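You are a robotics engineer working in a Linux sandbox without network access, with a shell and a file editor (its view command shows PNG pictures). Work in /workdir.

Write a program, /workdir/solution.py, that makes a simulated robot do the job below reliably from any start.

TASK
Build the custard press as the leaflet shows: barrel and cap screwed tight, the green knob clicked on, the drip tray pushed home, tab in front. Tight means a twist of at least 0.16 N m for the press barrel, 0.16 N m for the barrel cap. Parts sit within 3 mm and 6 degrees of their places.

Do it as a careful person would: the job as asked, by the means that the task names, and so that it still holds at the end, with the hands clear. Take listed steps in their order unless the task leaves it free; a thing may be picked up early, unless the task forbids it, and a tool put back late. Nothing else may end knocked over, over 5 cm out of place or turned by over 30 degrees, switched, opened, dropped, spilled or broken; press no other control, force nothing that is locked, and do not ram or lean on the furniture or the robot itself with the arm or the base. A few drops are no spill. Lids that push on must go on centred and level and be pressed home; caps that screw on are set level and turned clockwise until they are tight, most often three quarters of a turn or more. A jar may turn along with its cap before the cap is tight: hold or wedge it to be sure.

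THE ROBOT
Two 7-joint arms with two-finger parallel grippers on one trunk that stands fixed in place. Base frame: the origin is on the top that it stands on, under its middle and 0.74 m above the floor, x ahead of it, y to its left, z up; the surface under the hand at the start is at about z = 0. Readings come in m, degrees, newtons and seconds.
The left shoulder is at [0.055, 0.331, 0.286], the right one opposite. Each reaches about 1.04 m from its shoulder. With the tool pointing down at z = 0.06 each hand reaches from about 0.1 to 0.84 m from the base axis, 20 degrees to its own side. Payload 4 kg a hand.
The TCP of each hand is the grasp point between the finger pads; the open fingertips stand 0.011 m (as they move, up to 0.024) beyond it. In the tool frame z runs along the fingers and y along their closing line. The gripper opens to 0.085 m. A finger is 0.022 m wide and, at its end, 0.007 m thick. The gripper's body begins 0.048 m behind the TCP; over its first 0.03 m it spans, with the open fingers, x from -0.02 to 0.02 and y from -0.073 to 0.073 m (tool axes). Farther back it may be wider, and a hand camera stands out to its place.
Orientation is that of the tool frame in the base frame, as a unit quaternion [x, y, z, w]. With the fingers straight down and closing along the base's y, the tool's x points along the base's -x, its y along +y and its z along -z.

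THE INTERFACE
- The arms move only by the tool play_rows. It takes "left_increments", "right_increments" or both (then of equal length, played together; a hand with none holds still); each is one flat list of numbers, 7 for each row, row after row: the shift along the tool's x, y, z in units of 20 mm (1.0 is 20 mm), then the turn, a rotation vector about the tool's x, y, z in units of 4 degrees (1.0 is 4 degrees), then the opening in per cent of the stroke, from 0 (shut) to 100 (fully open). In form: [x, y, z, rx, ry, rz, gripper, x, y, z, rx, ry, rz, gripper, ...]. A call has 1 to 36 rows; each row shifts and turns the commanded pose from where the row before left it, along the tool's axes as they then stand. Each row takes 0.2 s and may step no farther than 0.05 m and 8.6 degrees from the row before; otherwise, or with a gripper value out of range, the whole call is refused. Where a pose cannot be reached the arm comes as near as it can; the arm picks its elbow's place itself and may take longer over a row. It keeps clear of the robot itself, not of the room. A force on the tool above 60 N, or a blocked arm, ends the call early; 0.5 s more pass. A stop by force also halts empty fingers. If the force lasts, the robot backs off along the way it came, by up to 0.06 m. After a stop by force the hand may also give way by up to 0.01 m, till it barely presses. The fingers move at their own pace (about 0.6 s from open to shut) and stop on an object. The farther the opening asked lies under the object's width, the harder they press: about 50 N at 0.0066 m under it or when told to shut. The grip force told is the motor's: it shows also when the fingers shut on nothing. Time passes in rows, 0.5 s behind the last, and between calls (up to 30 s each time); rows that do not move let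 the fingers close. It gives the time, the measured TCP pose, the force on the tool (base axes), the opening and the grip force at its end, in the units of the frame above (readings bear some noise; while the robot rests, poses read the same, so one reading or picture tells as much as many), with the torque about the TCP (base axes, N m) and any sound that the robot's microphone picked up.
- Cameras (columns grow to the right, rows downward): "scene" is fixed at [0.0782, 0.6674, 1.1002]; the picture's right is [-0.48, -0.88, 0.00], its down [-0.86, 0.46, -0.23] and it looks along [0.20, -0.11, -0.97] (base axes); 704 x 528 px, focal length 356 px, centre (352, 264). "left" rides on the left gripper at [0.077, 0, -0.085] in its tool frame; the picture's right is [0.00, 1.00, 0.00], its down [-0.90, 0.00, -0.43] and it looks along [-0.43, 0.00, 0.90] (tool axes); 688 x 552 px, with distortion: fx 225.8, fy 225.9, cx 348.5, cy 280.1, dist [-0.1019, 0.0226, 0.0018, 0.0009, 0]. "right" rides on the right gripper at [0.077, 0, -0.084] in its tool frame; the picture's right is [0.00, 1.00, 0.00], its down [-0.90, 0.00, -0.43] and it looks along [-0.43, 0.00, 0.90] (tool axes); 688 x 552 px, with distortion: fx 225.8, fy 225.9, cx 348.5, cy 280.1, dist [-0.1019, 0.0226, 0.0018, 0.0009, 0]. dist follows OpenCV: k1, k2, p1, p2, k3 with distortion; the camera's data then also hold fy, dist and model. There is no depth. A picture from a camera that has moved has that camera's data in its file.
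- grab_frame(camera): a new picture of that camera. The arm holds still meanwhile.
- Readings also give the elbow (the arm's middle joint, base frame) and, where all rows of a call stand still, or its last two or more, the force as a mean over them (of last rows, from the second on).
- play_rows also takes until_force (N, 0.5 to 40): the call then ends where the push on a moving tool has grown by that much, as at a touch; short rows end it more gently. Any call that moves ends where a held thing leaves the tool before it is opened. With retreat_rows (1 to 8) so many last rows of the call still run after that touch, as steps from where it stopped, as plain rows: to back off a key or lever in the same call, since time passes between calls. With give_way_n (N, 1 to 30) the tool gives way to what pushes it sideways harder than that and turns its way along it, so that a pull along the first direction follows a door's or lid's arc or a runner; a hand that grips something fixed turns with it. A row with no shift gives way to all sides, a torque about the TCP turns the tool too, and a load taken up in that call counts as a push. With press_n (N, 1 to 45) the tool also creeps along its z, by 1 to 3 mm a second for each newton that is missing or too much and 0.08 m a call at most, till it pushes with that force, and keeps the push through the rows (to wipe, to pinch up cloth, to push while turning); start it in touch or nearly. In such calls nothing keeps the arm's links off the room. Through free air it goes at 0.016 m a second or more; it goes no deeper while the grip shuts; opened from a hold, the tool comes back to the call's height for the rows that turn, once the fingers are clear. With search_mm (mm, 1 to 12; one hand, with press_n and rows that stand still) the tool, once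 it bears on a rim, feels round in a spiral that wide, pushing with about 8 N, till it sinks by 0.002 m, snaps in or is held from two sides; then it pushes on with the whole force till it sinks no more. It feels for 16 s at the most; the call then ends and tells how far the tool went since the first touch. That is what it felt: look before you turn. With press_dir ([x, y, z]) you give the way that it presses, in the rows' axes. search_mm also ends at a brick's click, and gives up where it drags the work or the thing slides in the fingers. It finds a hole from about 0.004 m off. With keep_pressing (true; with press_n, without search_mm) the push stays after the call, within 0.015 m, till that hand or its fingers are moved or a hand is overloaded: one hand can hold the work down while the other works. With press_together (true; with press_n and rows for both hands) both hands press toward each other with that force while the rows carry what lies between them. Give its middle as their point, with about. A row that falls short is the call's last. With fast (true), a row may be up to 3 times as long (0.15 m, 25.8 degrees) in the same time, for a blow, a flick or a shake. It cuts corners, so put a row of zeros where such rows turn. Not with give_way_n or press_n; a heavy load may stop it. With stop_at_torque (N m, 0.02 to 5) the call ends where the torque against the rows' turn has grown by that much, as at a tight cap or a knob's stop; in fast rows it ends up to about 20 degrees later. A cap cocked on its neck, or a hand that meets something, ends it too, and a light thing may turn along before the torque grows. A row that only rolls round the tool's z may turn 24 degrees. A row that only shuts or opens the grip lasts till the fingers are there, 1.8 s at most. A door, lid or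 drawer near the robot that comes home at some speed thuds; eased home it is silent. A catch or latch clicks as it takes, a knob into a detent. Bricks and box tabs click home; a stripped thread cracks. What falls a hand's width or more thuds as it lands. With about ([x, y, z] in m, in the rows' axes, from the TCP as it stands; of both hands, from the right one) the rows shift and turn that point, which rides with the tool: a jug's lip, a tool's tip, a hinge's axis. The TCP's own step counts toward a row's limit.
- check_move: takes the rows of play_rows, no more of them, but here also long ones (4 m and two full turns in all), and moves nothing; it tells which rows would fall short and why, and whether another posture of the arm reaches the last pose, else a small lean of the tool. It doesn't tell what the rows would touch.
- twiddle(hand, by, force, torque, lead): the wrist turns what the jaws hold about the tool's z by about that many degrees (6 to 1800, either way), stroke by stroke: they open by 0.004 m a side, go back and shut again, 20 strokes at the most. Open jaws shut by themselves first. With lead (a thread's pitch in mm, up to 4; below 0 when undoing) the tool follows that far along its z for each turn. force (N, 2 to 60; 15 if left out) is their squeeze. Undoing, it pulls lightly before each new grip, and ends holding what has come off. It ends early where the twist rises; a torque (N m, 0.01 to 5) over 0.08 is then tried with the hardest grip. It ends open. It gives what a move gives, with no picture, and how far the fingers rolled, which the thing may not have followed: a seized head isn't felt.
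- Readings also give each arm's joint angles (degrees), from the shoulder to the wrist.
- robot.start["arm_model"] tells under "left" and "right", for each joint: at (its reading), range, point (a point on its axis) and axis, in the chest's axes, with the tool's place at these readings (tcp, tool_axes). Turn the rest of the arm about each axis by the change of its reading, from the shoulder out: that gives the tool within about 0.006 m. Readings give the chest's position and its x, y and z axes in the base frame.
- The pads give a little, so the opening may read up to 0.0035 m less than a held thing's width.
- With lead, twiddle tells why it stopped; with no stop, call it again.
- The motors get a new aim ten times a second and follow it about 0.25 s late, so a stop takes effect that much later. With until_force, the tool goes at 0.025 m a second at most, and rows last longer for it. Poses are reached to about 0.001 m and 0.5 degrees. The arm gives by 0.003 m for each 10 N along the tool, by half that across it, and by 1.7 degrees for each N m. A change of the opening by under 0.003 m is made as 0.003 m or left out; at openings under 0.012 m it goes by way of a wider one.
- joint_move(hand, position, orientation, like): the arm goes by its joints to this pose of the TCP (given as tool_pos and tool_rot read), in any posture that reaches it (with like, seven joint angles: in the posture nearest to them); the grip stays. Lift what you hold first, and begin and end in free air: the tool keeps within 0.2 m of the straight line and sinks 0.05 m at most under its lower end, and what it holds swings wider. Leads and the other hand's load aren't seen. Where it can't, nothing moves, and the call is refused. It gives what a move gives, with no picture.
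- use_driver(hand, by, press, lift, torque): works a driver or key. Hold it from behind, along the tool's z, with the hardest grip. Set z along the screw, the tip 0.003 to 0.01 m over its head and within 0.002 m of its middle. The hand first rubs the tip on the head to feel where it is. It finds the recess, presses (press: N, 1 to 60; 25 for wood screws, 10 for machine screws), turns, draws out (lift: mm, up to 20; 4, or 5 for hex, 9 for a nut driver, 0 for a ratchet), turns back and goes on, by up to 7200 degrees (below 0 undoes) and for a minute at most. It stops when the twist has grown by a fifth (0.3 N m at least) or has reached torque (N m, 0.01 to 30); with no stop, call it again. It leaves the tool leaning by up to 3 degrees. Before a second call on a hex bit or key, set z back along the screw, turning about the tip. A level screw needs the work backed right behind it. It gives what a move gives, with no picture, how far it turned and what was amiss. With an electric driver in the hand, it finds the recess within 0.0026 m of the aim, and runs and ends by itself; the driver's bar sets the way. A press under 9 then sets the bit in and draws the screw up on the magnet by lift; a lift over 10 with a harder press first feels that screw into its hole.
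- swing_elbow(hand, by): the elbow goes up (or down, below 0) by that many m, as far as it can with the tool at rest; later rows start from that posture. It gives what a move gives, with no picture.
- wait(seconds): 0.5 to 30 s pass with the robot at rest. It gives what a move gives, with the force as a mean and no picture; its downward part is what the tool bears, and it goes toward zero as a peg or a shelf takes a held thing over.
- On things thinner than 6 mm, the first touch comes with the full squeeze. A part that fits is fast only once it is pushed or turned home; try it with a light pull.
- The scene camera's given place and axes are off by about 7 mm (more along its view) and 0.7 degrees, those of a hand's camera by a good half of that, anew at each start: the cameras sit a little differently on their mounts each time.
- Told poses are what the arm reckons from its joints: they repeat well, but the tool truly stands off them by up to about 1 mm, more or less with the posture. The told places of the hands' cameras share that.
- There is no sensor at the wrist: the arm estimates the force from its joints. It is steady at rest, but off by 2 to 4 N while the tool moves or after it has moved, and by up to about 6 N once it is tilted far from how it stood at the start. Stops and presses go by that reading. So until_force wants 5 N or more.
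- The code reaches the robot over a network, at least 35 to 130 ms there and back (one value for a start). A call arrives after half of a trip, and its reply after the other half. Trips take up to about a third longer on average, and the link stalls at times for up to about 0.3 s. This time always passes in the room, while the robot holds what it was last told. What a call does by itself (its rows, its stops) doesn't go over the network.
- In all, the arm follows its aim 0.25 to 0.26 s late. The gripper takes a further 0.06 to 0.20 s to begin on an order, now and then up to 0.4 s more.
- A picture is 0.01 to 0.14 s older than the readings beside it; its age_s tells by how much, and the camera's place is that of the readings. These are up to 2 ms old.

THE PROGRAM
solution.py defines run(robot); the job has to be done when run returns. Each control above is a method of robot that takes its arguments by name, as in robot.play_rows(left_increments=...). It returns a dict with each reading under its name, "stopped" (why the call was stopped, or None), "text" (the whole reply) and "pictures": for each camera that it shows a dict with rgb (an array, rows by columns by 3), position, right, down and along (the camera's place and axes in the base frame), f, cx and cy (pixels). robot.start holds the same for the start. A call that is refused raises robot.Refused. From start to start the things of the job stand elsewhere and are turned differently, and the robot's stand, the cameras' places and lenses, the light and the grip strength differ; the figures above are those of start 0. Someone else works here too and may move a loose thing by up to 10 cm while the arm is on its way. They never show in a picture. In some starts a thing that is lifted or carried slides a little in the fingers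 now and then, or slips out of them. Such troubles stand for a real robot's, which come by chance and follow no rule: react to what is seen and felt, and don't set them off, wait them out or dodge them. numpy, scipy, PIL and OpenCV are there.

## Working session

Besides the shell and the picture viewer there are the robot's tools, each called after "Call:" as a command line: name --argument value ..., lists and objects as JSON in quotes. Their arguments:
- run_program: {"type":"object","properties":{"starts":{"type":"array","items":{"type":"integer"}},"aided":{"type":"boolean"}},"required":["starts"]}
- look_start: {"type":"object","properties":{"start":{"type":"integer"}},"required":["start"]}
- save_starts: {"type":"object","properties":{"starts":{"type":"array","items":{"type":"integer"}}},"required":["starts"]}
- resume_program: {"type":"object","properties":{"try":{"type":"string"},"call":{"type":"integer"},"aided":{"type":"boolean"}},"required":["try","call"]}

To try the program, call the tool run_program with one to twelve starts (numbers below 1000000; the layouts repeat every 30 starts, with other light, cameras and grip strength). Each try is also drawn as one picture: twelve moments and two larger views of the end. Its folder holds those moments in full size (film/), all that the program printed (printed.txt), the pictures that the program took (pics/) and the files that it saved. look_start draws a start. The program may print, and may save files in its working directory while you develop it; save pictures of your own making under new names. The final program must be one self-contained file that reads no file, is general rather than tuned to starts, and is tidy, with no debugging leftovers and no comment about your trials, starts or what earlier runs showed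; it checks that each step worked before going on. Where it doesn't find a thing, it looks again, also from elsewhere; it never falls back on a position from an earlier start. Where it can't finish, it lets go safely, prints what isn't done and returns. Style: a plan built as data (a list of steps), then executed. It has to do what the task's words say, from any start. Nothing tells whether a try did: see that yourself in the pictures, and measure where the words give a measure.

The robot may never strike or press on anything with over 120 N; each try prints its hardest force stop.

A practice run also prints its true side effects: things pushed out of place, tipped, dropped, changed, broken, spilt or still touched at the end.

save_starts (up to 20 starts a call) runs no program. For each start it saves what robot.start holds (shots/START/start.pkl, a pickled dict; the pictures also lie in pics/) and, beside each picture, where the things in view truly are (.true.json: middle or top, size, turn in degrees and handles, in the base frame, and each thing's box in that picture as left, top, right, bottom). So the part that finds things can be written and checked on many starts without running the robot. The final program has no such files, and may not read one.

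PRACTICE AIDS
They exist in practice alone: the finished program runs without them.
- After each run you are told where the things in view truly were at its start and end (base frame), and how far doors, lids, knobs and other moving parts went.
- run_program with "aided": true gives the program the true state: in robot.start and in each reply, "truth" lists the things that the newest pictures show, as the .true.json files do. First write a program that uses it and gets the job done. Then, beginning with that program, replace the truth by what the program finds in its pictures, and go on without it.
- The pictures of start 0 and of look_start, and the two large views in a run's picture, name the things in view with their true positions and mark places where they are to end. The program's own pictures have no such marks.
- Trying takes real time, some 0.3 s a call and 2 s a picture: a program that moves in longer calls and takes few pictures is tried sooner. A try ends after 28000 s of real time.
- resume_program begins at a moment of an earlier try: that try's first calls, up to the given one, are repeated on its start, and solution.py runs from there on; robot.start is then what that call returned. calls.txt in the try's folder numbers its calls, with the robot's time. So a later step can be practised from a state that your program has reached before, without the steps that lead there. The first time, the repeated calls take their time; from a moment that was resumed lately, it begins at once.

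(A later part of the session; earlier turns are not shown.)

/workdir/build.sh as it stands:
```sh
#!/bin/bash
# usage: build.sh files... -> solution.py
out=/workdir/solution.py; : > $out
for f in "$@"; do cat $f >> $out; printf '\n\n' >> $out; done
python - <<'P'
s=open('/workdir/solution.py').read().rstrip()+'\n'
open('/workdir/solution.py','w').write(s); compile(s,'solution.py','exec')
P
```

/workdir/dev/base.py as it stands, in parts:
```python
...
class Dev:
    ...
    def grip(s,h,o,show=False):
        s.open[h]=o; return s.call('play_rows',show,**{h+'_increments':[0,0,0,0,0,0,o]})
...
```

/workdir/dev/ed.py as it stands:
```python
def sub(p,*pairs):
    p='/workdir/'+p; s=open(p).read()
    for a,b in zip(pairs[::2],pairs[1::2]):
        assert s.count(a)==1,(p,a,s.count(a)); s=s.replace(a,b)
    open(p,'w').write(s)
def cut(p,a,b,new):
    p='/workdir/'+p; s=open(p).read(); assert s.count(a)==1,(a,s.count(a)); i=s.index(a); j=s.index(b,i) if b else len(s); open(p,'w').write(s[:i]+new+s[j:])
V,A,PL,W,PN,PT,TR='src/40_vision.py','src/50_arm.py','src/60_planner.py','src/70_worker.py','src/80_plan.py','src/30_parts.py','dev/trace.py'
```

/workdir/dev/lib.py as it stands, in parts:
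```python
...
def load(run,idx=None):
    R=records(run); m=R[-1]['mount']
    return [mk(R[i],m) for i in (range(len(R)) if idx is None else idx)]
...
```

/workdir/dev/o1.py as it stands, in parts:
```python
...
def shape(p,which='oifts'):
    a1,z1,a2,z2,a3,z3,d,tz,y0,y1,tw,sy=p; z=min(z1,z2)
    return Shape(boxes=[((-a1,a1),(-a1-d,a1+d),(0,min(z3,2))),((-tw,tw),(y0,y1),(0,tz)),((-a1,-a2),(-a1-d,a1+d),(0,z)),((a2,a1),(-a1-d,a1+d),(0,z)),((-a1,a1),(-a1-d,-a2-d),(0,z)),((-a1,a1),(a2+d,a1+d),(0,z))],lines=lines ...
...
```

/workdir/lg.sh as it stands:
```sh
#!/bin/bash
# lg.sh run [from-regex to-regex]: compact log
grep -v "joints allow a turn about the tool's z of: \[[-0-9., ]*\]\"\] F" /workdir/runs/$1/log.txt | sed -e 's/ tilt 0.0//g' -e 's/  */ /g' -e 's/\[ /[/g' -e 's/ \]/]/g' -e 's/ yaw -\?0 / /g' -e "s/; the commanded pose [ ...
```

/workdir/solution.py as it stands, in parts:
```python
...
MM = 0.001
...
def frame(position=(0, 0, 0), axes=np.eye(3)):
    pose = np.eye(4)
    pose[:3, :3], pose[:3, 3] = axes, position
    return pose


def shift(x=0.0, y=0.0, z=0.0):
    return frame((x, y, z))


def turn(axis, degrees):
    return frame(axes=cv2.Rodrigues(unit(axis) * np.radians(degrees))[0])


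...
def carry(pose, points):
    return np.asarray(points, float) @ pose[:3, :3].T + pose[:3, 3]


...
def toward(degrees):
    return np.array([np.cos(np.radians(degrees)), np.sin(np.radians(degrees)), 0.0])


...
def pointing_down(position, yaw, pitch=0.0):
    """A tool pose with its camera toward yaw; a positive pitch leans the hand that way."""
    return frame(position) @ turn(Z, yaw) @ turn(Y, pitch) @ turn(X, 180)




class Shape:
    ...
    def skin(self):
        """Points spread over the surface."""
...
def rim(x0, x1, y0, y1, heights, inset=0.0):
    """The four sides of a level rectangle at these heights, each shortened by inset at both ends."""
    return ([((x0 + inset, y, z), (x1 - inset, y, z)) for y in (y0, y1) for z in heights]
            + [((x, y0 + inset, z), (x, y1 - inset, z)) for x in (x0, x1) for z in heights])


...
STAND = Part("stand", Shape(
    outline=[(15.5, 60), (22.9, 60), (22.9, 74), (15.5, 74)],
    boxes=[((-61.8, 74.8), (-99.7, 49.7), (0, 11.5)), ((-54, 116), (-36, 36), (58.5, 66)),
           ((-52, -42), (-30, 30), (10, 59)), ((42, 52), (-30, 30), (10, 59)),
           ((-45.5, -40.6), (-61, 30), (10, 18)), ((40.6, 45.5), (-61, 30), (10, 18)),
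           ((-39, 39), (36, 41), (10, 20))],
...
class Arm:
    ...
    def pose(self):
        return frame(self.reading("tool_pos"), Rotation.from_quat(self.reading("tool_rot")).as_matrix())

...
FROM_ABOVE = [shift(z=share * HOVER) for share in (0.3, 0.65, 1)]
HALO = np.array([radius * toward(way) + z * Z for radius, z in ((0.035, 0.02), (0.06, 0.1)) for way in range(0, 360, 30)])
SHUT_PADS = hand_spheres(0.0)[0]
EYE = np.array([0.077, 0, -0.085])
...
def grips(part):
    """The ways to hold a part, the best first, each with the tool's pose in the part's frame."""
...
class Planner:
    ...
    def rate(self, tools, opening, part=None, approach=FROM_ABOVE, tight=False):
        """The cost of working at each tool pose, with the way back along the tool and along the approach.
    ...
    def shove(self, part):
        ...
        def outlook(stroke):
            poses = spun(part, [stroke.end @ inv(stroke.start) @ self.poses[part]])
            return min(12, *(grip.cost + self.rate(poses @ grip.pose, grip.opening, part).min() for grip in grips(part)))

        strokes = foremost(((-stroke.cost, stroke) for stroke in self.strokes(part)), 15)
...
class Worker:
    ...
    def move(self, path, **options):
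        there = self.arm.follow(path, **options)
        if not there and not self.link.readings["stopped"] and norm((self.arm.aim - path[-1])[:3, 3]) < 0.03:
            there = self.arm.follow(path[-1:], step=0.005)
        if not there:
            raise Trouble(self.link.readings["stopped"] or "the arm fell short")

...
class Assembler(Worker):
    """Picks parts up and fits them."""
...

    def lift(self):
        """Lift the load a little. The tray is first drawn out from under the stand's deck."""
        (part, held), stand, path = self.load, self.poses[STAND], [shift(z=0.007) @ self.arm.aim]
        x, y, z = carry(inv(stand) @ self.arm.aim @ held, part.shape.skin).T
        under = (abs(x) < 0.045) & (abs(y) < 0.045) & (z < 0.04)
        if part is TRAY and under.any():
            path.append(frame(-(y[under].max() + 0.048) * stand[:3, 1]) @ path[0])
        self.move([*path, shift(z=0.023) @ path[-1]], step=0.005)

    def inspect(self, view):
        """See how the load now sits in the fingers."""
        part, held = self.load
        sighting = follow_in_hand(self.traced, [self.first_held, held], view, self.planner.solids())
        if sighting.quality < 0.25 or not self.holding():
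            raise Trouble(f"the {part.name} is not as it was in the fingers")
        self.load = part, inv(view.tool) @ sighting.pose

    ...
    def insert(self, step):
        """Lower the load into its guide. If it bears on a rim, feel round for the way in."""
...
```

```bash
cd /workdir; ./lg.sh 042_start82 | sed -n '/MESS /,$p' | head -70; echo ======; ./lg.sh 042_start87 | sed -n '/MESS /,$p' | head -60; cat dev/x9.py
```

```text
[137 p29 239s] MESS steel nozzle 86 target [90. -20. 0.] [401.7 180.1 25.7] tilt 86.0 yaw -68
[137 p29 239s] pick steel nozzle
[150 p32 262s] grasp steel nozzle -> cost 5.1 lean 45/45 w 46.7 held [-21.8 0.2 37.5]
[152 p33 264s] inspect -> q 0.94 took [-0. 0. 0.] p0.0 at [-155.9 295.7 30.] tilt 0.1 ERR [-0.4 -0.1 -0.3] tilt 0
[152 p33 264s] set_down 
[157 p34 275s] inspect -> q 0.71 took [0. -0. -0.] p0.0 at [119.6 9.3 85.6] tilt 85.9 ERR [0.2 -0. -0.1] tilt 86
[160 p34 283s] . play_rows {'until_force': 6} ["stopped in row 8: FORCE's line, as far along as the tool got"] F [0.5 -1.6 0.6]
[162 p34 287s] find steel nozzle
[171 p36 299s] sightings steel nozzle -> 0.36 [387.2 192.4 6.8] tilt 58.0 yaw 56 | 0.12 [316.5 289.4 49.] tilt 180.0 yaw 180
[171 p36 299s] locate steel nozzle -> True [387.2 192.4 6.8] tilt 58.0 yaw 56
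[171 p36 299s] dislodge steel nozzle
[178 p36 327s] find steel nozzle
[186 p38 340s] sightings steel nozzle -> 0.28 [337.4 267.7 49.] tilt 180.0 yaw 180 | 0.27 [299.9 254.2 13.]
[186 p38 340s] locate steel nozzle -> False 
[186 p38 340s] refresh 
[186 p38 340s] survey 
[232 p48 404s] confirm barrel -> True q 0.46 moved [0. 0.]
[232 p48 404s] confirm steel nozzle -> False q 0.11 moved [0. 0.]
[232 p48 404s] sightings steel nozzle -> 0.16 [370.7 163.2 6.8] tilt 58.0 yaw 80 | 0.15 [382.6 202. 0.]
[232 p48 404s] sightings steel nozzle -> 0.16 [370.7 163.2 6.8] tilt 58.0 yaw 80 | 0.15 [382.6 202. 0.]
[241 p50 447s] sightings steel nozzle -> 0.25 [305.5 242. 19.8] tilt 58.0 yaw 150 | 0.24 [321.2 218. 19.8] tilt 58.0 yaw 131
[241 p50 447s] locate steel nozzle -> False 
[249 p52 461s] sightings steel nozzle -> 0.30 [298.9 251.6 13.] | 0.25 [272.8 253.2 19.8] tilt 58.0 yaw -35
[249 p52 461s] locate steel nozzle -> True [371.6 180.7 7.4] tilt 59.0 yaw 56
[249 p52 461s] MESSED steel nozzle [98.1 -11.1 7.4] tilt 59.0
[249 p52 461s] assemble steel nozzle
[249 p52 461s] find steel nozzle
[257 p54 479s] sightings steel nozzle -> 0.39 [266.6 273.1 6.8] tilt 58.0 yaw 136 | 0.37 [246.6 275.4 36.] tilt 180.0 yaw -180
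[257 p54 479s] locate steel nozzle -> True [266.4 273.2 8.9] tilt 63.8 yaw 136
[257 p54 479s] pick steel nozzle
[262 p55 497s] confirm steel nozzle -> False q 0.00 moved [0. 0.]
[262 p55 497s] !! grasp the steel nozzle is no longer where it was
[262 p55 497s] !! pick the steel nozzle is no longer where it was
[262 p55 497s] !! assemble the steel nozzle is no longer where it was
[262 p55 497s] recover 
[264 p55 500s] assemble steel nozzle
[264 p55 500s] find steel nozzle
[272 p57 514s] sightings steel nozzle -> 0.47 [392.3 231.3 6.8] tilt 58.0 yaw -62 | 0.25 [401.8 168.3 36.] tilt 180.0 yaw -180
[272 p57 514s] locate steel nozzle -> True [392.3 231.3 6.8] tilt 58.0 yaw -62
[272 p57 514s] dislodge steel nozzle
[272 p57 514s] shove steel nozzle -> cost 8.2 from [404.2 256.3 37.] by [15. -41.3 0.] lean 46
[279 p57 559s] find steel nozzle
[288 p59 571s] sightings steel nozzle -> 0.51 [373.4 179.4 6.8] tilt 58.0 yaw 55 | 0.31 [385.2 196.8 36.] tilt 180.0 yaw -180
[288 p59 571s] locate steel nozzle -> True [373.4 179.4 6.8] tilt 58.0 yaw 55
[288 p59 571s] dislodge steel nozzle
[288 p59 571s] shove steel nozzle -> cost 15.2 from [414.3 230.4 26.] by [-12. -20.8 0.] lean 55
[294 p59 620s] find steel nozzle
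[303 p61 632s] sightings steel nozzle -> 0.37 [361.9 167.8 6.8] tilt 58.0 yaw 48 | 0.32 [281.2 314.6 0.]
[303 p61 632s] locate steel nozzle -> True [361.9 167.8 6.8] tilt 58.0 yaw 48
[303 p61 632s] dislodge steel nozzle
[303 p61 632s] shove steel nozzle -> cost 9.9 from [334.7 149.7 24.4] by [20.8 12. 0.] lean 55
[309 p61 679s] find steel nozzle
[318 p63 693s] sightings steel nozzle -> 0.39 [290.5 307.8 6.8] tilt 58.0 yaw 144 | 0.26 [283.2 323.5 36.] tilt 180.0 yaw -180
[318 p63 693s] locate steel nozzle -> True [288.2 305. 6.8] tilt 58.2 yaw 156
[318 p63 693s] pick steel nozzle
[323 p64 707s] confirm steel nozzle -> False q 0.09 moved [0. 0.]
[323 p64 707s] !! grasp the steel nozzle is no longer where it was
[323 p64 707s] !! pick the steel nozzle is no longer where it was
[323 p64 707s] !! assemble the steel nozzle is no longer where it was
[323 p64 707s] recover 
[325 p64 710s] assemble steel nozzle
[325 p64 710s] find steel nozzle
[334 p66 721s] sightings steel nozzle -> 0.14 [341.8 325.7 19.8] tilt 58.0 yaw -134 | 0.13 [335.3 193.4 66.]
[334 p66 721s] locate steel nozzle -> False 
[334 p66 721s] refresh 
[334 p66 721s] survey 
[380 p76 783s] confirm barrel -> True q 0.47 moved [0. 0.]
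[380 p76 783s] confirm steel nozzle -> False q 0.04 moved [0. 0.]
[380 p76 783s] sightings steel nozzle -> 0.25 [406.7 200.6 6.8] tilt 58.0 yaw -162 | 0.21 [382.2 201.7 0.]
[380 p76 783s] sightings steel nozzle -> 0.25 [406.7 200.6 6.8] tilt 58.0 yaw -162 | 0.21 [382.2 201.7 0.]
======
[186 p39 295s] MESS blue nozzle 86 target [90. 25.1 0.] [275.7 124.5 25.7] tilt 86.0 yaw -90
[186 p39 295s] pick blue nozzle
[199 p42 314s] grasp blue nozzle -> cost 4.7 lean 35/35 w 46.4 held [-17.5 0.1 40.9]
[201 p43 316s] inspect -> q 0.88 took [-0. -0. 0.] p0.0 at [-9.6 111.1 29.7] ERR [-0.7 -0.3 -0.2] tilt 0
[201 p43 316s] set_down 
[206 p44 327s] inspect -> q 0.55 0.57 took [-0.1 0.1 0.] p0.0 at [134.9 -3.4 85.] tilt 85.8 ERR [-0. 0.3 -0.5] tilt 86
[209 p44 335s] . play_rows {'until_force': 6} ["stopped in row 8: FORCE's line, as far along as the tool got"] F [-0.1 -1.3 2.8]
[211 p44 338s] find blue nozzle
[220 p46 350s] sightings blue nozzle -> 0.51 [272.7 134.5 6.8] tilt 58.0 yaw -94 | 0.29 [270.1 113.9 36.] tilt 180.0 yaw 180
[220 p46 350s] locate blue nozzle -> True [272.7 134.5 6.8] tilt 58.0 yaw -94
[220 p46 350s] dislodge blue nozzle
[227 p46 392s] find blue nozzle
[235 p48 400s] sightings blue nozzle -> 0.22 [304.6 149. 36.] tilt 180.0 yaw 180 | 0.18 [288.5 155.3 6.8] tilt 58.0 yaw -12
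[235 p48 400s] locate blue nozzle -> False 
[235 p48 400s] refresh 
[235 p48 400s] survey 
[280 p58 455s] confirm blue nozzle -> False q 0.00 moved [0. 0.]
[280 p58 455s] sightings blue nozzle -> 0.23 [285.9 143.4 6.8] tilt 58.0 yaw 20 | 0.12 [297.8 139.4 0.]
[280 p58 455s] sightings blue nozzle -> 0.23 [285.9 143.4 6.8] tilt 58.0 yaw 20 | 0.12 [297.8 139.4 0.]
[290 p60 477s] sightings blue nozzle -> 0.33 [285.7 145.8 6.8] tilt 58.0 yaw 1 | 0.11 [305.4 143. 36.] tilt 180.0 yaw 180
[290 p60 477s] locate blue nozzle -> False 
[298 p62 490s] sightings blue nozzle -> 0.15 [283.8 140.5 6.8] tilt 58.0 yaw 14 | 0.05 [289.5 136.4 0.]
[298 p62 490s] locate blue nozzle -> False 
[298 p62 490s] !! find the blue nozzle is nowhere in sight
[298 p62 490s] !! dislodge the blue nozzle is nowhere in sight
[298 p62 490s] MESS trouble the blue nozzle is nowhere in sight
[298 p62 490s] recover 
[300 p62 495s] assemble blue nozzle
[300 p62 495s] find blue nozzle
[308 p64 502s] sightings blue nozzle -> 0.16 [304.4 149. 36.] tilt 180.0 yaw 180 | 0.10 [312.1 158.2 6.8] tilt 58.0 yaw -118
[308 p64 502s] locate blue nozzle -> False 
[308 p64 502s] refresh 
[308 p64 502s] survey 
[354 p74 558s] confirm blue nozzle -> False q 0.00 moved [0. 0.]
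[354 p74 558s] sightings blue nozzle -> 0.12 [309.5 161.9 6.8] tilt 58.0 yaw -131 | 0.12 [305.7 139.7 36.] tilt 180.0 yaw 180
[354 p74 558s] sightings blue nozzle -> 0.12 [309.5 161.9 6.8] tilt 58.0 yaw -131 | 0.12 [305.7 139.7 36.] tilt 180.0 yaw 180
[354 p74 558s] !! find the blue nozzle is nowhere in sight
[354 p74 558s] !! assemble the blue nozzle is nowhere in sight
[354 p74 558s] recover 
[355 p74 566s] assemble blue nozzle
[355 p74 566s] find blue nozzle
[365 p76 580s] sightings blue nozzle -> 0.18 [304.7 149.8 36.] tilt 180.0 yaw 180 | 0.15 [286.4 129.7 6.8] tilt 58.0 yaw 44
[365 p76 580s] locate blue nozzle -> False 
[365 p76 580s] refresh 
[365 p76 580s] survey 
[411 p86 637s] confirm blue nozzle -> False q 0.00 moved [0. 0.]
[411 p86 637s] sightings blue nozzle -> 0.26 [286.3 143.4 6.8] tilt 58.0 yaw 19 | 0.09 [305.6 142.8 36.] tilt 180.0 yaw -180
[411 p86 637s] sightings blue nozzle -> 0.26 [286.3 143.4 6.8] tilt 58.0 yaw 19 | 0.09 [305.6 142.8 36.] tilt 180.0 yaw -180
[421 p88 660s] sightings blue nozzle -> 0.32 [285.2 145.6 6.8] tilt 58.0 yaw 2 | 0.09 [300.8 152.3 36.] tilt 180.0 yaw -180
[421 p88 660s] locate blue nozzle -> False 
[421 p88 660s] !! find the blue nozzle is nowhere in sight
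[421 p88 660s] !! assemble the blue nozzle is nowhere in sight
[421 p88 660s] recover 
[423 p88 665s] assemble blue nozzle
[423 p88 665s] find blue nozzle
[431 p90 671s] sightings blue nozzle -> 0.15 [304.1 145.8 36.] tilt 180.0 yaw 180 | 0.11 [313. 134.5 0.]
[431 p90 671s] locate blue nozzle -> False 
[431 p90 671s] refresh 
[431 p90 671s] survey 
[476 p100 727s] confirm blue nozzle -> False q 0.00 moved [0. 0.]
_asm, _M = Assembler.assemble, {}
def _hem(self, part, rng):
    self.find(part); S = self.poses[STAND]
    target = carry(S, [(0.09, rng.uniform(-0.03, 0.03), 0), (rng.uniform(-0.04, 0.06), 0.055, 0), (-0.065, rng.uniform(-0.05, 0.03), 0)][rng.choice(3, p=[.35, .45, .2])])
    tilt = 0 if part in (TRAY, CAP) or rng.random() < 0.45 else 86
    spots = [target + r * toward(a) for r in (0.06, 0.08, 0.1, 0.13) for a in rng.permutation(np.arange(0, 360, 30))]
    t, n = None, 0
    for spot in spots:
        c = spot[None, None] + 0.015 * Z
        if self.planner.room(c, part.shape.radius + 0.012, (part,))[0] < 0 or self.planner.clutter.depth(c, part.shape.radius + 0.02)[0] > 0: continue
        if (n := n + 1) > 8: break
        t = self.planner.transfer(part, self.poses[part], on_table(resting_at(spot, part, tilt)[::3]))
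        if t and t.cost < 11: break
        t = None
    _log('MESS', part.name, tilt, 'target', carry(inv(S), target) * 1000, t and _ab(part, t.target))
    if not t: return
    self.relocate(part, t._replace(target=shift(z=-LEEWAY) @ t.target))
    _sl, _sh = Planner.slides, Planner.shove
    def slides(p, part, way):
        c = carry(p.poses[part], part.shape.middle) * [1, 1, 0]
        return [(m, 400 * (norm(c - target) - norm(c + m - target)) - 3) for m, _ in _sl(p, part, way)]
    Planner.slides, Planner.shove = slides, lambda p, part: min(p.strokes(part), key=lambda s: s.cost, default=None)
    try: self.dislodge(part)
    finally: Planner.slides, Planner.shove = _sl, _sh; self.planner.failed.clear()
    _log('MESSED', part.name, _rel(self.poses[part]))
def _mess(self, step):
    if 'truth' in self.link.readings:
        if not _M:
            rng = _M['rng'] = np.random.default_rng(int(abs(self.poses[STAND][0, 3]) * 1e5))
            special = min(norm(carry(self.poses[STAND], [0.027, -0.025, 0])[:2] - p) for p in np.array([(0.279, 0.578), (0.275, 0.288), (0.277, 0.597), (0.448, 0.136)])) < 0.006
            _M['parts'] = [[CAP, COLLAR, KNOB][rng.choice(3, p=[.25, .3, .45])]] + ([] if special else [[STEEL_NOZZLE, BLUE_NOZZLE, BARREL, PISTON, TRAY][rng.choice(5, p=[.3, .25, .15, .15, .15])]])
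        if step.part in _M['parts']:
            _M['parts'].remove(step.part)
            try: _hem(self, step.part, _M['rng'])
            except Trouble as e: _log('MESS trouble', e); self.recover()
    return _asm(self, step)
Assembler.assemble = _mess
```

```bash
cd /workdir; awk 'length>120{print FILENAME": "FNR": "length}' src/*.py; python -m pyflakes --version; cat src/10_geometry.py src/30_parts.py; cat dev/ed.py
```

```text
src/60_planner.py: 7: 122
src/60_planner.py: 253: 121
"""Builds the custard press with the left arm and its hand camera.

The things are found by fitting models of their edges to pictures. The job itself is PLAN, at the end of this file.
Each of its steps is checked by sight, and is tried again from whatever state a mishap has left.
"""

import contextlib
import copy
import itertools
import re
from collections import namedtuple
from functools import cached_property

import cv2
import numpy as np
from numpy.linalg import inv, norm
from scipy.spatial.transform import Rotation

# ----------------------------------------------------------------------------
# Geometry. Poses are 4 x 4 matrices; lengths are in m and angles in degrees.
# ----------------------------------------------------------------------------

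MM = 0.001
X, Y, Z = np.eye(3)


def unit(v):
    v = np.asarray(v, float)
    return v / np.maximum(norm(v, axis=-1, keepdims=True), 1e-12)


def frame(position=(0, 0, 0), axes=np.eye(3)):
    pose = np.eye(4)
    pose[:3, :3], pose[:3, 3] = axes, position
    return pose


def shift(x=0.0, y=0.0, z=0.0):
    return frame((x, y, z))


def turn(axis, degrees):
    return frame(axes=cv2.Rodrigues(unit(axis) * np.radians(degrees))[0])


def nudge(six):
    """The pose for a shift (m) and a rotation vector (degrees)."""
    return frame(six[:3], cv2.Rodrigues(np.radians(np.asarray(six[3:], float)))[0])


def carry(pose, points):
    return np.asarray(points, float) @ pose[:3, :3].T + pose[:3, 3]


def heading(v):
    return np.degrees(np.arctan2(v[1], v[0]))


def toward(degrees):
    return np.array([np.cos(np.radians(degrees)), np.sin(np.radians(degrees)), 0.0])


def swept(a, b, axis):
    """The angles by which the vectors a turn into the vectors b about these axes."""
    return np.degrees(np.arctan2((np.cross(a, b) * axis).sum(-1), (a * b).sum(-1)))


def angle(a, b):
    return np.degrees(np.arccos(np.clip(unit(a) @ unit(b), -1, 1)))


def rotation_between(a, b):
    """The rotation vector (degrees, in the axes of a) that turns pose a into pose b."""
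    return Rotation.from_matrix(a[:3, :3].T @ b[:3, :3]).as_rotvec(degrees=True)


def between(a, b, share):
    pose = a @ nudge([0, 0, 0, *(rotation_between(a, b) * share)])
    pose[:3, 3] = a[:3, 3] + share * (b[:3, 3] - a[:3, 3])
    return pose


def pointing_down(position, yaw, pitch=0.0):
    """A tool pose with its camera toward yaw; a positive pitch leans the hand that way."""
    return frame(position) @ turn(Z, yaw) @ turn(Y, pitch) @ turn(X, 180)
# ----------------------------------------------------------------------------
# The things of the job. Sizes in this section are in mm.
# ----------------------------------------------------------------------------

class Part:
    """A kind of thing: its shape and colour, the tilts it can rest at and where it is held.

    A pinch is a point (x, y, z), the yaw of the hand there, the width between the pads
    and how far the fingertips should reach past the point. Paint is some points that show its colour.
    """

    def __init__(self, name, shape, colour, pinches=(), tilts=(0,), paint=()):
        self.name, self.shape, self.colour, self.pinches, self.tilts = name, shape, colour, pinches, tilts
        self.round = not len(shape.boxes)
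        self.paint = np.multiply(paint, MM) if paint else np.random.default_rng(0).permutation(shape.skin)[:80]

    def resting(self, tilt):
        """The pose on the table at this tilt, with the part's middle over the origin."""
        pose = turn(Y, tilt) @ frame(-self.shape.middle * [not self.round, not self.round, 1])
        return shift(z=-carry(pose, self.shape.skin)[:, 2].min()) @ pose


def nozzle(name, colour):
    return Part(name, Shape(
        outline=[(6, 0), (8, 0), (14, 12), (14, 25), (23.5, 25), (23.5, 33), (15, 33), (15, 36), (11, 36), (11, 12)],
        circles=rings((23.5, 33), (23.5, 25), (15, 36), (11, 36), (8, 0)),
        flanks=[((8, 0), (14, 12)), ((14, 12), (14, 25)), ((23.5, 25), (23.5, 33))]),
        colour, pinches=[(0, 0, 31, 0, 47, 6), (0, 0, 13, 0, 28, 3)], tilts=(0, 58, 180))


STEEL_NOZZLE, BLUE_NOZZLE = nozzle("steel nozzle", "grey"), nozzle("blue nozzle", "blue")

STAND = Part("stand", Shape(
    outline=[(15.5, 60), (22.9, 60), (22.9, 74), (15.5, 74)],
    boxes=[((-61.8, 74.8), (-99.7, 49.7), (0, 11.5)), ((-54, 116), (-36, 36), (58.5, 66)),
           ((-52, -42), (-30, 30), (10, 59)), ((42, 52), (-30, 30), (10, 59)),
           ((-45.5, -40.6), (-61, 30), (10, 18)), ((40.6, 45.5), (-61, 30), (10, 18)),
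           ((-39, 39), (36, 41), (10, 20))],
    bores=[(0, 0, 15.5, 30), (86, 0, 14.6, 30)],
    circles=[*rings((22.9, 74), (15.5, 74)), (86, 0, 14.6, 66)],
    lines=[*rim(-61.8, 74.8, -99.7, 49.7, (0, 11.5), 4), *rim(-54, 116, -36, 36, (58.5, 66), 4)]), "cream")

TRAY = Part("drip tray", Shape(
    boxes=[((-38.3, 38.3), (-40.6, 40.6), (0, 1.8)), ((-15.4, 15.4), (-43.8, -41), (0, 35.8)),
           ((-38.3, -36.5), (-40.6, 40.6), (0, 14)), ((36.5, 38.3), (-40.6, 40.6), (0, 14)),
           ((-38.3, 38.3), (-40.6, -38.8), (0, 14)), ((-38.3, 38.3), (38.8, 40.6), (0, 14))],
    lines=[*rim(-38.3, 38.3, -40.6, 40.6, [14], 5), *rim(-37.1, 37.1, -39.4, 39.4, [1.8], 4),
           *rim(-15.4, 15.4, -43.8, -41, [35.8]), *[((x, -40.6, 15), (x, -40.6, 35)) for x in (-15.4, 15.4)]]),
    "grey", pinches=[(0, -42.5, 30, yaw, 31 if yaw % 180 else 4, 9) for yaw in (90, 0, 270, 180)])
TAB_FACE = shift(0, -43.8 * MM, 20 * MM)

RING = Part("seal ring", Shape(
    outline=[(16, 0), (23.4, 0), (23.4, 6), (16, 6)],
    circles=rings((23.4, 6), (23.4, 0), (16, 6), (16, 0))), "red", pinches=[(0, 17, 4, 0, 11, 0)])

BARREL = Part("barrel", Shape(
    outline=[(25.5, 0), (29.8, 0), (29.8, 28), (23.4, 28), (23.4, 86), (24, 86), (24, 95), (21.2, 95), (21.2, 21),
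             (25.5, 21)],
    circles=rings((29.8, 0), (25.5, 0), (29.8, 28), (24, 95), (21.2, 95)),
    flanks=[((29.8, 0), (29.8, 28)), ((23.4, 28), (23.4, 86))]),
    "grey", pinches=[(0, 0, 72, 0, 48, 12), (0, 0, 16, 0, 60, 8)], tilts=(0, 95, 180))

PISTON = Part("piston", Shape(
    outline=[(0, 0), (20.3, 0), (20.3, 13.2), (5, 13.2), (5, 124), (0, 124)],
    circles=rings((20.3, 0), (20.3, 13.2), (5, 124)), flanks=[((20.3, 0), (20.3, 13.2)), ((5, 15), (5, 124))]),
    "grey", pinches=[(0, 0, 108, 0, 10, 12), (0, 0, 55, 0, 10, 8)], tilts=(0, 98),
    paint=[*(r * toward(a) + 9 * Z for r in (11, 19) for a in range(0, 360, 30)), *(z * Z for z in (40, 80, 122))])

CAP = Part("barrel cap", Shape(
    outline=[(25.5, 0), (29.3, 0), (29.3, 17.8), (6.1, 17.8), (6.1, 13), (25.5, 13)],
    circles=rings((29.3, 0), (25.5, 0), (29.3, 17.8), (6.1, 17.8), (6.1, 13)), flanks=[((29.3, 0), (29.3, 17.8))]),
    "black", pinches=[(0, 0, 14, 0, 59, 9), (0, 0, 5, 0, 59, 5)], tilts=(0, 90, 180))

# An overturned cap shows all the edges of an upright one. It is told by its inner rim, where the flat top would be.
CAP_MOUTH = Part("mouth of the cap", Shape(outline=CAP.shape.outline / MM, circles=rings((25.5, 17.8))), "any")

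COLLAR = Part("collar", Shape(
    outline=[(5.6, 0), (11.8, 0), (11.8, 20), (5.6, 20)],
    circles=rings((11.8, 0), (11.8, 20), (5.6, 20), (5.6, 0)), flanks=[((11.8, 0), (11.8, 20))]),
    "orange", pinches=[(0, 0, 14, 0, 24, 8)], tilts=(0, 90))

KNOB = Part("knob", Shape(
    outline=[(5.2, 0), (11.6, 0), (11.6, 15), (21, 18.5), (21, 28), (16, 32), (0, 32), (0, 14), (5.2, 14)],
    circles=rings((11.6, 0), (5.2, 0), (21, 18.5), (21, 28)), flanks=[((11.6, 0), (11.6, 15)), ((21, 18.5), (21, 28))]),
    "green", pinches=[(0, 0, 25, 0, 42, 7), (0, 0, 3, 0, 23, 4)], tilts=(0, 64, 180))

HOLDER = Part("ring holder", Shape(
    outline=[(0, 30), (19.5, 30), (19.5, 43), (14, 43), (14, 46), (0, 46)],
    boxes=[((-100, 100), (-30, 30), (0, 35.2))],
    circles=[(x, 0, 15.6, 35.2) for x in (-68, 68)], lines=rim(-100, 100, -30, 30, [35.2], 3)), "wood")

LEAFLET = Part("leaflet", Shape(
    boxes=[((-211, 211), (-94, 110), (0, 268))], cuts=[((0, -94, 0), (0, -100, 53))],
    lines=[((-205, -94, 0), (205, -94, 0)), *[((x, -94, 0), (x, -41, 100)) for x in (-211, 211)]]),
    "paper", paint=[(x, -94 + 0.53 * z, z) for x in range(-200, 201, 25) for z in (8, 32, 64)])
LEAFLET_FRONT = MM * np.array([(x, -104, 0) for x in range(-200, 201, 25)]
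                              + [(x, y, 0) for x in (-221, 221) for y in (-90, -75, -60, -45)])

ARM_BASE = Shape(outline=[(0, 0), (47, 0), (47, 280), (0, 280)])
OTHER_ARM = Shape(outline=[(0, 0), (52, 0), (60, 170), (90, 220), (90, 700), (0, 700)])
POLE = Shape(outline=[(0, 0), (45, 0), (45, 800), (0, 800)])
POLE_FOOT = Shape(outline=[(0, 0), (60, 0), (60, 30), (45, 80), (0, 80)], boxes=[((-120, 72), (-28, 28), (75, 107))])
WALL = Shape(boxes=[((-900, 900), (130, 400), (0, 900))])
def sub(p,*pairs):
    p='/workdir/'+p; s=open(p).read()
    for a,b in zip(pairs[::2],pairs[1::2]):
        assert s.count(a)==1,(p,a,s.count(a)); s=s.replace(a,b)
    open(p,'w').write(s)
def cut(p,a,b,new):
    p='/workdir/'+p; s=open(p).read(); assert s.count(a)==1,(a,s.count(a)); i=s.index(a); j=s.index(b,i) if b else len(s); open(p,'w').write(s[:i]+new+s[j:])
V,A,PL,W,PN,PT,TR='src/40_vision.py','src/50_arm.py','src/60_planner.py','src/70_worker.py','src/80_plan.py','src/30_parts.py','dev/trace.py'
python3.13: No module named pyflakes
```

```bash
cd /workdir; cat src/50_arm.py; for s in 67 61 148 80; do echo == $s; ./lg.sh 042_start$s | grep -E "MESS|confirm stand|locate stand|!!" | grep -vE "moved \[-?0\.[0-9]* -?0\.[0-9]*\]" | cut -c1-150 | head -24; done
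```

```text
# ----------------------------------------------------------------------------
# The arms
# ----------------------------------------------------------------------------

STROKE = 0.085


def fingertip(width):
    """How far the fingertips stand beyond the TCP at this opening."""
    return np.sqrt(0.057 ** 2 - (width / 2 - 0.005) ** 2) - 0.0325


def hand_spheres(width):
    """Spheres (x, y, z, radius; tool axes) that cover the pads, and those that cover the rest."""
    tip, half, knuckle = fingertip(width) / MM, width / 2 / MM, 50 + 130 * width
    pads = [(x, half + y, tip - 1.5, 1.5) for x in (-9.5, -3, 3, 9.5) for y in (1.5, 5.5)]
    pads += [(x, half + 7, tip - back, 7) for x in (-4.5, 4.5) for back in (10, 20, 30)]
    body = [(x, y, z, 13) for x in (-8, 8) for y, z in
            ((half + 14, tip - 46), ((half + 14 + knuckle) / 2, tip / 2 - 53), (knuckle, -60), (knuckle, -80))]
    body += [(0, 14, -68, 22), (-42, 4, -98, 21), (82, 8, -98, 21), (58, 28, -148, 28), (52, 0, -125, 28)]
    body += [(0, 0, -z, 42 if z < 200 else 48) for z in range(115, 330, 35)]
    return [np.vstack([group, np.multiply(group, [1, -1, 1, 1])]) * MM for group in (pads, body)]


class Arm:
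    """One arm with its gripper: what it can reach, and how it is moved."""

    def __init__(self, link, name):
        self.link, self.name = link, name
        model, chest = link.readings["arm_model"][name], np.array(link.readings["chest position"])
        self.points, self.axes, self.ranges = model["point"] + chest, np.array(model["axis"]), np.array(model["range"])
        self.first_angles, self.first_pose = model["at"], frame(model["tcp"] + chest, np.transpose(model["tool_axes"]))
        base, shoulder, _, elbow, _, wrist, _ = self.points
        self.shoulder = np.r_[base[:2], shoulder[2]]
        self.upper, self.fore = norm(elbow - shoulder), norm(wrist - elbow)
        self.hand = norm(self.first_pose[:3, 3] - wrist)
        self.aim, self.opening = self.pose, self.width

    def reading(self, what):
        return np.array(self.link.readings[f"{self.name}_{what}"], float)

    @property
    def pose(self):
        return frame(self.reading("tool_pos"), Rotation.from_quat(self.reading("tool_rot")).as_matrix())

    @property
    def width(self):
        return float(self.reading("gripper_width"))

    @property
    def spread(self):
        """How wide the fingers are or are about to be."""
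        return max(self.opening, self.width)

    # Reach

    def links(self, angles):
        """How far each link has moved since the start at these joint angles, from the shoulder out."""
        moves = (frame(point) @ turn(axis, change) @ frame(-point)
                 for point, axis, change in zip(self.points, self.axes, angles - self.first_angles))
        return np.array(list(itertools.accumulate(moves, np.matmul)))

    def forward(self, angles):
        """The tool pose at these joint angles."""
        return self.links(angles)[-1] @ self.first_pose

    def solve(self, pose, angles):
        """The joint angles for this tool pose that lie nearest to the given ones."""
        for _ in range(12):
            links = self.links(angles)
            tool = links[-1] @ self.first_pose
            axes, points = (np.einsum("nij,nj->ni", links[:, :3, :3], ways) for ways in (self.axes, self.points))
            slopes = np.c_[np.cross(axes, tool[:3, 3] - points - links[:, :3, 3]), self.hand * axes]
            error = np.r_[(pose - tool)[:3, 3], self.hand * np.radians(tool[:3, :3] @ rotation_between(tool, pose))]
            step = np.degrees(slopes @ np.linalg.solve(slopes.T @ slopes + 1e-4 * np.eye(6), error))
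            angles = np.clip(angles + step / max(1, norm(step) / 20), *(0.99 * self.ranges.T))
        return angles

    def bones(self, poses):
        """Elbow and wrist for tool poses, with the elbow straight above the arm's line."""
        wrist = poses[..., :3, 3] - self.hand * poses[..., :3, 2]
        span = np.clip(norm(wrist - self.shoulder, axis=-1, keepdims=True), 0.15, self.upper + self.fore)
        out = unit(wrist - self.shoulder)
        along = (self.upper ** 2 - self.fore ** 2 + span ** 2) / (2 * span)
        rise = np.sqrt(np.maximum(self.upper ** 2 - along ** 2, 0))
        return self.shoulder + along * out + rise * unit(Z - out * out[..., 2:]), wrist

    def posture(self, poses):
        """Roughly the joint angles for tool poses with the elbow up, joint by joint."""
        elbow, wrist = self.bones(poses)
        upper, fore, tool = elbow - self.shoulder, unit(wrist - elbow), poses[..., :3, 2]
        side = unit(np.cross(Z, wrist - self.shoulder))
        hinge = unit(np.cross(fore, tool) + 0.3 * side)
        return np.array([swept(side, Y, Z), swept(Z, upper, side), 0 * side[..., 0], swept(upper, fore, side),
                         swept(side, hinge, fore), swept(fore, tool, hinge), swept(hinge, -poses[..., :3, 1], tool)])

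    def strain(self, poses):
        """For tool poses: near 0 in an easy posture, above 1 where the joints come to the ends of their ranges."""
        bearing, _, _, _, swivel, bend, roll = np.abs(self.posture(poses))
        out = self.bones(poses)[1] - self.shoulder
        radius = norm(out[..., :2], axis=-1)
        nearest = np.hypot(radius, np.maximum(out[..., 2], 0))
        return np.max([(0.29 - nearest) / 0.036, (norm(out, axis=-1) - 0.66) / 0.058, (0.22 - radius) / 0.06,
                       (bearing - 100) / 35, (bend - 95) / 17, (30 - bend) / 35, (swivel - 40) / 70,
                       (roll - 90) / 72, 0 * radius], axis=0)

    def polar(self, bearing, radius, height, yaw=0, pitch=0):
        """The tool pose at this height with the wrist at this bearing and radius from the arm's base."""
        pose = pointing_down((0, 0, 0), bearing + yaw, pitch)
        pose[:3, 3] = self.shoulder + radius * toward(bearing) + self.hand * pose[:3, 2]
        pose[2, 3] = height
        return pose

    # Moving

    def rows(self, path, step, spin):
        """The rows that take the commanded pose along the path, easing in and out."""
        path = [self.aim, *path]
        lengths = [max(norm(b[:3, 3] - a[:3, 3]) / step, norm(rotation_between(a, b)) / spin, 1e-6)
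                   for a, b in zip(path, path[1:])]
        marks = np.r_[0, np.cumsum(lengths)]
        count = np.arange(np.ceil(marks[-1]) + 2 * (marks[-1] > 1.5 and step > 0.005))
        pace = np.minimum(1, np.minimum(count + 1, count[::-1] + 1) / 3) if step > 0.005 else count * 0 + 1
        rows, last = [], self.aim
        for mark in np.cumsum(pace) / pace.sum() * marks[-1]:
            i = min(np.searchsorted(marks, mark), len(lengths))
            pose = between(path[i - 1], path[i], (mark - marks[i - 1]) / lengths[i - 1])
            rows.append([*(inv(last) @ pose)[:3, 3] / 0.02, *rotation_between(last, pose) / 4, self.percent])
            last = pose
        return rows

    @property
    def percent(self):
        return float(np.clip(100 * self.opening / STROKE, 0, 100))

    def play(self, rows, **options):
        """Play rows; tells whether they ran to their end."""
        for first in range(0, len(rows), 36):
            flat = [float(v) for row in rows[first:first + 36] for v in row]
            if self.link.call("play_rows", **{f"{self.name}_increments": flat}, **options)["stopped"]:
                return False
        return True

    def follow(self, path, step=0.035, spin=7.5, **options):
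        """Move through the poses; tells whether the tool got to the last one."""
        return self.arrived(path[-1], self.play(self.rows(path, step, spin), **options))

    def travel(self, goal):
        """Turn the joints evenly to these angles, in short stages; tells whether they got there."""
        start = self.reading("joint angles")
        for angles in np.linspace(start, goal, int(np.abs(goal - start)[:6].max() / 40) + 2)[1:]:
            pose = self.forward(angles)
            stopped = self.link.call("joint_move", hand=self.name, position=pose[:3, 3].tolist(), like=angles.tolist(),
                                     orientation=Rotation.from_matrix(pose[:3, :3]).as_quat().tolist())["stopped"]
            self.arrived(pose, not stopped)
            if stopped:
                return False
        return True

    def arrived(self, goal, done):
        """Whether the tool is at the goal. The commanded pose is not told, so it is drawn toward the measured one."""
        pose = self.pose
        there = done and norm(pose[:3, 3] - goal[:3, 3]) < 0.005 and norm(rotation_between(pose, goal)) < 2
        self.aim = between(goal, pose, 0.35) if there else pose
        return there

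    def set_opening(self, width):
        self.opening = width
        self.play([[0] * 6 + [self.percent]])

    def press(self, force, rows, **options):
        """Push straight down with this force for so many rows."""
        down = [float(v) for v in -self.aim[2, :3]]
        self.play([[0] * 6 + [self.percent]] * rows, press_n=force, press_dir=down, **options)
        self.aim = self.pose

    def twiddle(self, **options):
        """Turn what the jaws hold; tells why it stopped."""
        stopped = self.link.call("twiddle", hand=self.name, **options)["stopped"]
        self.aim, self.opening = self.pose, self.width
        return stopped or ""


class Link:
    """The robot, with its newest readings and the sounds that it has heard."""

    def __init__(self, robot):
        self.robot, self.readings, self.heard = robot, dict(robot.start), ""

    def call(self, control, **arguments):
        reply = getattr(self.robot, control)(**arguments)
        self.readings.update(reply)
        self.heard += " ".join(re.findall(r"heard:(.*)", reply["text"]))
        return reply
== 67
[67 p14 102s] locate stand -> True [369.1 347.2 0.] yaw -90
[201 p42 318s] confirm stand -> True q 0.80 moved [0.7 -1.]
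[367 p74 657s] MESS piston 0 target [-65. 1.8 0.] [371.3 492.5 4.] yaw 0
[415 p83 764s] MESSED piston [-82.8 0.2 0.]
[468 p95 835s] MESS barrel cap 0 target [90. -3.1 0.] [336. 205. 4.] yaw -90
[514 p104 920s] MESSED barrel cap [104. -16.9 1.6] tilt 0.2
[543 p111 959s] confirm stand -> True q 0.52 moved [1.7 5.5]
[554 p112 1003s] !! insert the barrel cap does not go in
[554 p112 1003s] !! assemble the barrel cap does not go in
[574 p115 1033s] confirm stand -> True q 0.35 moved [-1.2 12.]
[589 p120 1055s] confirm stand -> True q 0.80 moved [0.2 5.5]
== 61
[65 p14 96s] locate stand -> True [218.5 498.2 0.] yaw -1
[149 p32 244s] confirm stand -> True q 0.66 moved [0.4 1.2]
[158 p34 257s] MESS steel nozzle 0 target [-24.3 55. 0.] [164.6 606.8 4.] yaw 30
[203 p43 365s] MESSED steel nozzle [-12.5 63.5 0.]
[564 p118 1074s] MESS knob 86 target [90. 22.5 0.] [339.5 548.7 23.7] tilt 86.0 yaw 90
[612 p127 1181s] MESSED knob [91.1 38.3 10.8] tilt 64.0
== 148
[65 p14 104s] locate stand -> True [253.9 550.2 0.] yaw 91
[165 p35 283s] confirm stand -> True q 0.77 moved [-0.6 1.]
[191 p42 318s] confirm stand -> True q 0.72 moved [0.2 -1.5]
[431 p88 845s] confirm stand -> True q 0.82 moved [-1.3 2.]
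[475 p98 909s] confirm stand -> True q 0.84 moved [-1. -0.4]
[484 p100 920s] MESS knob 0 target [-1.1 55. 0.] [137.7 555.3 4.] yaw 80
[530 p109 1025s] MESSED knob [1.7 82.5 0.]
== 80
[64 p14 100s] locate stand -> True [395.2 352.1 0.] yaw 110
[73 p16 136s] MESS drip tray 0 target [4. 55. 0.] [273.3 295.7 4.] yaw 180
[119 p25 232s] MESSED drip tray [-11.9 89.5 0.]
[462 p95 810s] MESS barrel cap 0 target [10.3 55. 0.] [311.3 291.8 4.] yaw -130
[497 p102 889s] !! dislodge stopped: the held thing left the tool
[497 p102 889s] MESS trouble stopped: the held thing left the tool
[507 p104 902s] confirm stand -> True q 0.62 moved [-5.1 -1.5]
[593 p122 1131s] confirm stand -> True q 0.81 moved [1.1 0.3]
```

```bash
cd /workdir; python - <<'E'
exec(open('dev/ed.py').read())
sub(PL,"HALO = np.array([radius * toward(way) + z * Z for radius, z in ((0.035, 0.02), (0.06, 0.1)) for way in range(0, 360, 30)])",
"HALO = np.array([radius * toward(way) + z * Z\n                 for radius, z in ((0.035, 0.02), (0.06, 0.1)) for way in range(0, 360, 30)])",
"""            return min(12, *(grip.cost + self.rate(poses @ grip.pose, grip.opening, part).min() for grip in grips(part)))
""","""            costs = (grip.cost + self.rate(poses @ grip.pose, grip.opening, part).min() for grip in grips(part))
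            return min(12, *costs)
""")
sub(PT,'''(0, 11.5), 4), *rim(-54, 116, -36, 36, (58.5, 66), 4)]), "cream")
''','''(0, 11.5), 4), *rim(-54, 116, -36, 36, (58.5, 66), 4)]), "cream")
UNDER_DECK = MM * np.array([(-60, -47, -10), (124, 47, 35)])
''')
cut(W,"    def lift(self):","    def inspect(",'''    def lift(self):
        """Lift the load a little. What lies under the stand's deck is first drawn out by the shortest way."""
        (part, held), stand, path = self.load, self.poses[STAND], [shift(z=0.007) @ self.arm.aim]
        skin, (low, high) = carry(inv(stand) @ self.arm.aim @ held, part.shape.skin), UNDER_DECK
        under = skin[((low < skin) & (skin < high)).all(1)]
        if len(under):
            ways = [*np.diag(low - under.max(0))[:2], *np.diag(high - under.min(0))[:2]]
            path.append(frame(stand[:3, :3] @ min(ways, key=norm)) @ path[0])
        self.move([*path, shift(z=0.023) @ path[-1]], step=0.005)

''')
E
./build.sh src/[1-8]0*.py; awk 'length>120{print FNR": "length}' solution.py
python - <<'E'
import ast,re,collections
s=open('/workdir/solution.py').read()
t=ast.parse(s)
defs=[]
for n in ast.walk(t):
    if isinstance(n,(ast.FunctionDef,ast.ClassDef)): defs.append(n.name)
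    if isinstance(n,ast.Name) and isinstance(n.ctx,ast.Store): defs.append(n.id)
    if isinstance(n,ast.Attribute) and isinstance(n.ctx,ast.Store): defs.append(n.attr)
    if isinstance(n,ast.alias): defs.append(n.asname or n.name)
    if isinstance(n,ast.arg): defs.append(n.arg)
used={n.id for n in ast.walk(t) if isinstance(n,ast.Name) and isinstance(n.ctx,ast.Load)}|{n.attr for n in ast.walk(t) if isinstance(n,ast.Attribute) and isinstance(n.ctx,ast.Load)}
print('unused',sorted(set(defs)-used))
import builtins
print('undefined',sorted({n.id for n in ast.walk(t) if isinstance(n,ast.Name) and isinstance(n.ctx,ast.Load)}-set(defs)-set(dir(builtins))))
# per function unused locals
for f in ast.walk(t):
    if isinstance(f,ast.FunctionDef):
        st={n.id for n in ast.walk(f) if isinstance(n,ast.Name) and isinstance(n.ctx,ast.Store)}|{a.arg for a in f.args.args}
        ld={n.id for n in ast.walk(f) if isinstance(n,ast.Name) and isinstance(n.ctx,ast.Load)}
        if st-ld-{'_','self'}: print(f.name,st-ld-{'_','self'})
import sys; sys.path.insert(0,'/workdir')
import solution as S, numpy as np
# test lift
class A: pass
for part,p in [(S.TRAY,(0,-5,11.5)),(S.TRAY,(0,-40,11.5)),(S.TRAY,(121,-17,0)),(S.CAP,(104,-17,0)),(S.BLUE_NOZZLE,(86,0,41)),(S.STEEL_NOZZLE,(0,0,49)),(S.KNOB,(200,0,0)),(S.KNOB,(0,-60,11.5))]:
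    w=A(); st=S.shift(.3,.4)@S.turn(S.Z,37); w.poses={S.STAND:st}; w.arm=A(); pose=st@S.frame(np.array(p)/1000)
    w.arm.aim=pose@S.pointing_down((0,0,.03),0); w.load=(part,np.linalg.inv(w.arm.aim)@pose)
    w.move=lambda path,**k: print(part.name,p,[np.round(1000*(np.linalg.inv(st)@q@w.load[1])[:3,3]).tolist() for q in path])
    S.Assembler.lift(w)
E
grep -n -i -E "start [0-9]|trial|debug|earlier run|try [0-9]|open\(|truth" solution.py
```

```text
unused ['_', '__init__']
undefined ['trouble']
marks {'eye', 'spacing'}
hides {'eye'}
drip tray (0, -5, 11.5) [[-0.0, -5.0, 19.0], [-0.0, -88.0, 19.0], [-0.0, -88.0, 42.0]]
drip tray (0, -40, 11.5) [[-0.0, -40.0, 18.0], [-0.0, -88.0, 18.0], [-0.0, -88.0, 41.0]]
drip tray (121, -17, 0) [[121.0, -17.0, 7.0], [162.0, -17.0, 7.0], [162.0, -17.0, 30.0]]
barrel cap (104, -17, 0) [[104.0, -17.0, 7.0], [153.0, -17.0, 7.0], [153.0, -17.0, 30.0]]
blue nozzle (86, 0, 41) [[86.0, -0.0, 48.0], [86.0, -0.0, 71.0]]
steel nozzle (0, 0, 49) [[-0.0, -0.0, 56.0], [-0.0, -0.0, 79.0]]
knob (200, 0, 0) [[200.0, 0.0, 7.0], [200.0, 0.0, 30.0]]
knob (0, -60, 11.5) [[0.0, -60.0, 19.0], [0.0, -68.0, 19.0], [0.0, -68.0, 42.0]]
```

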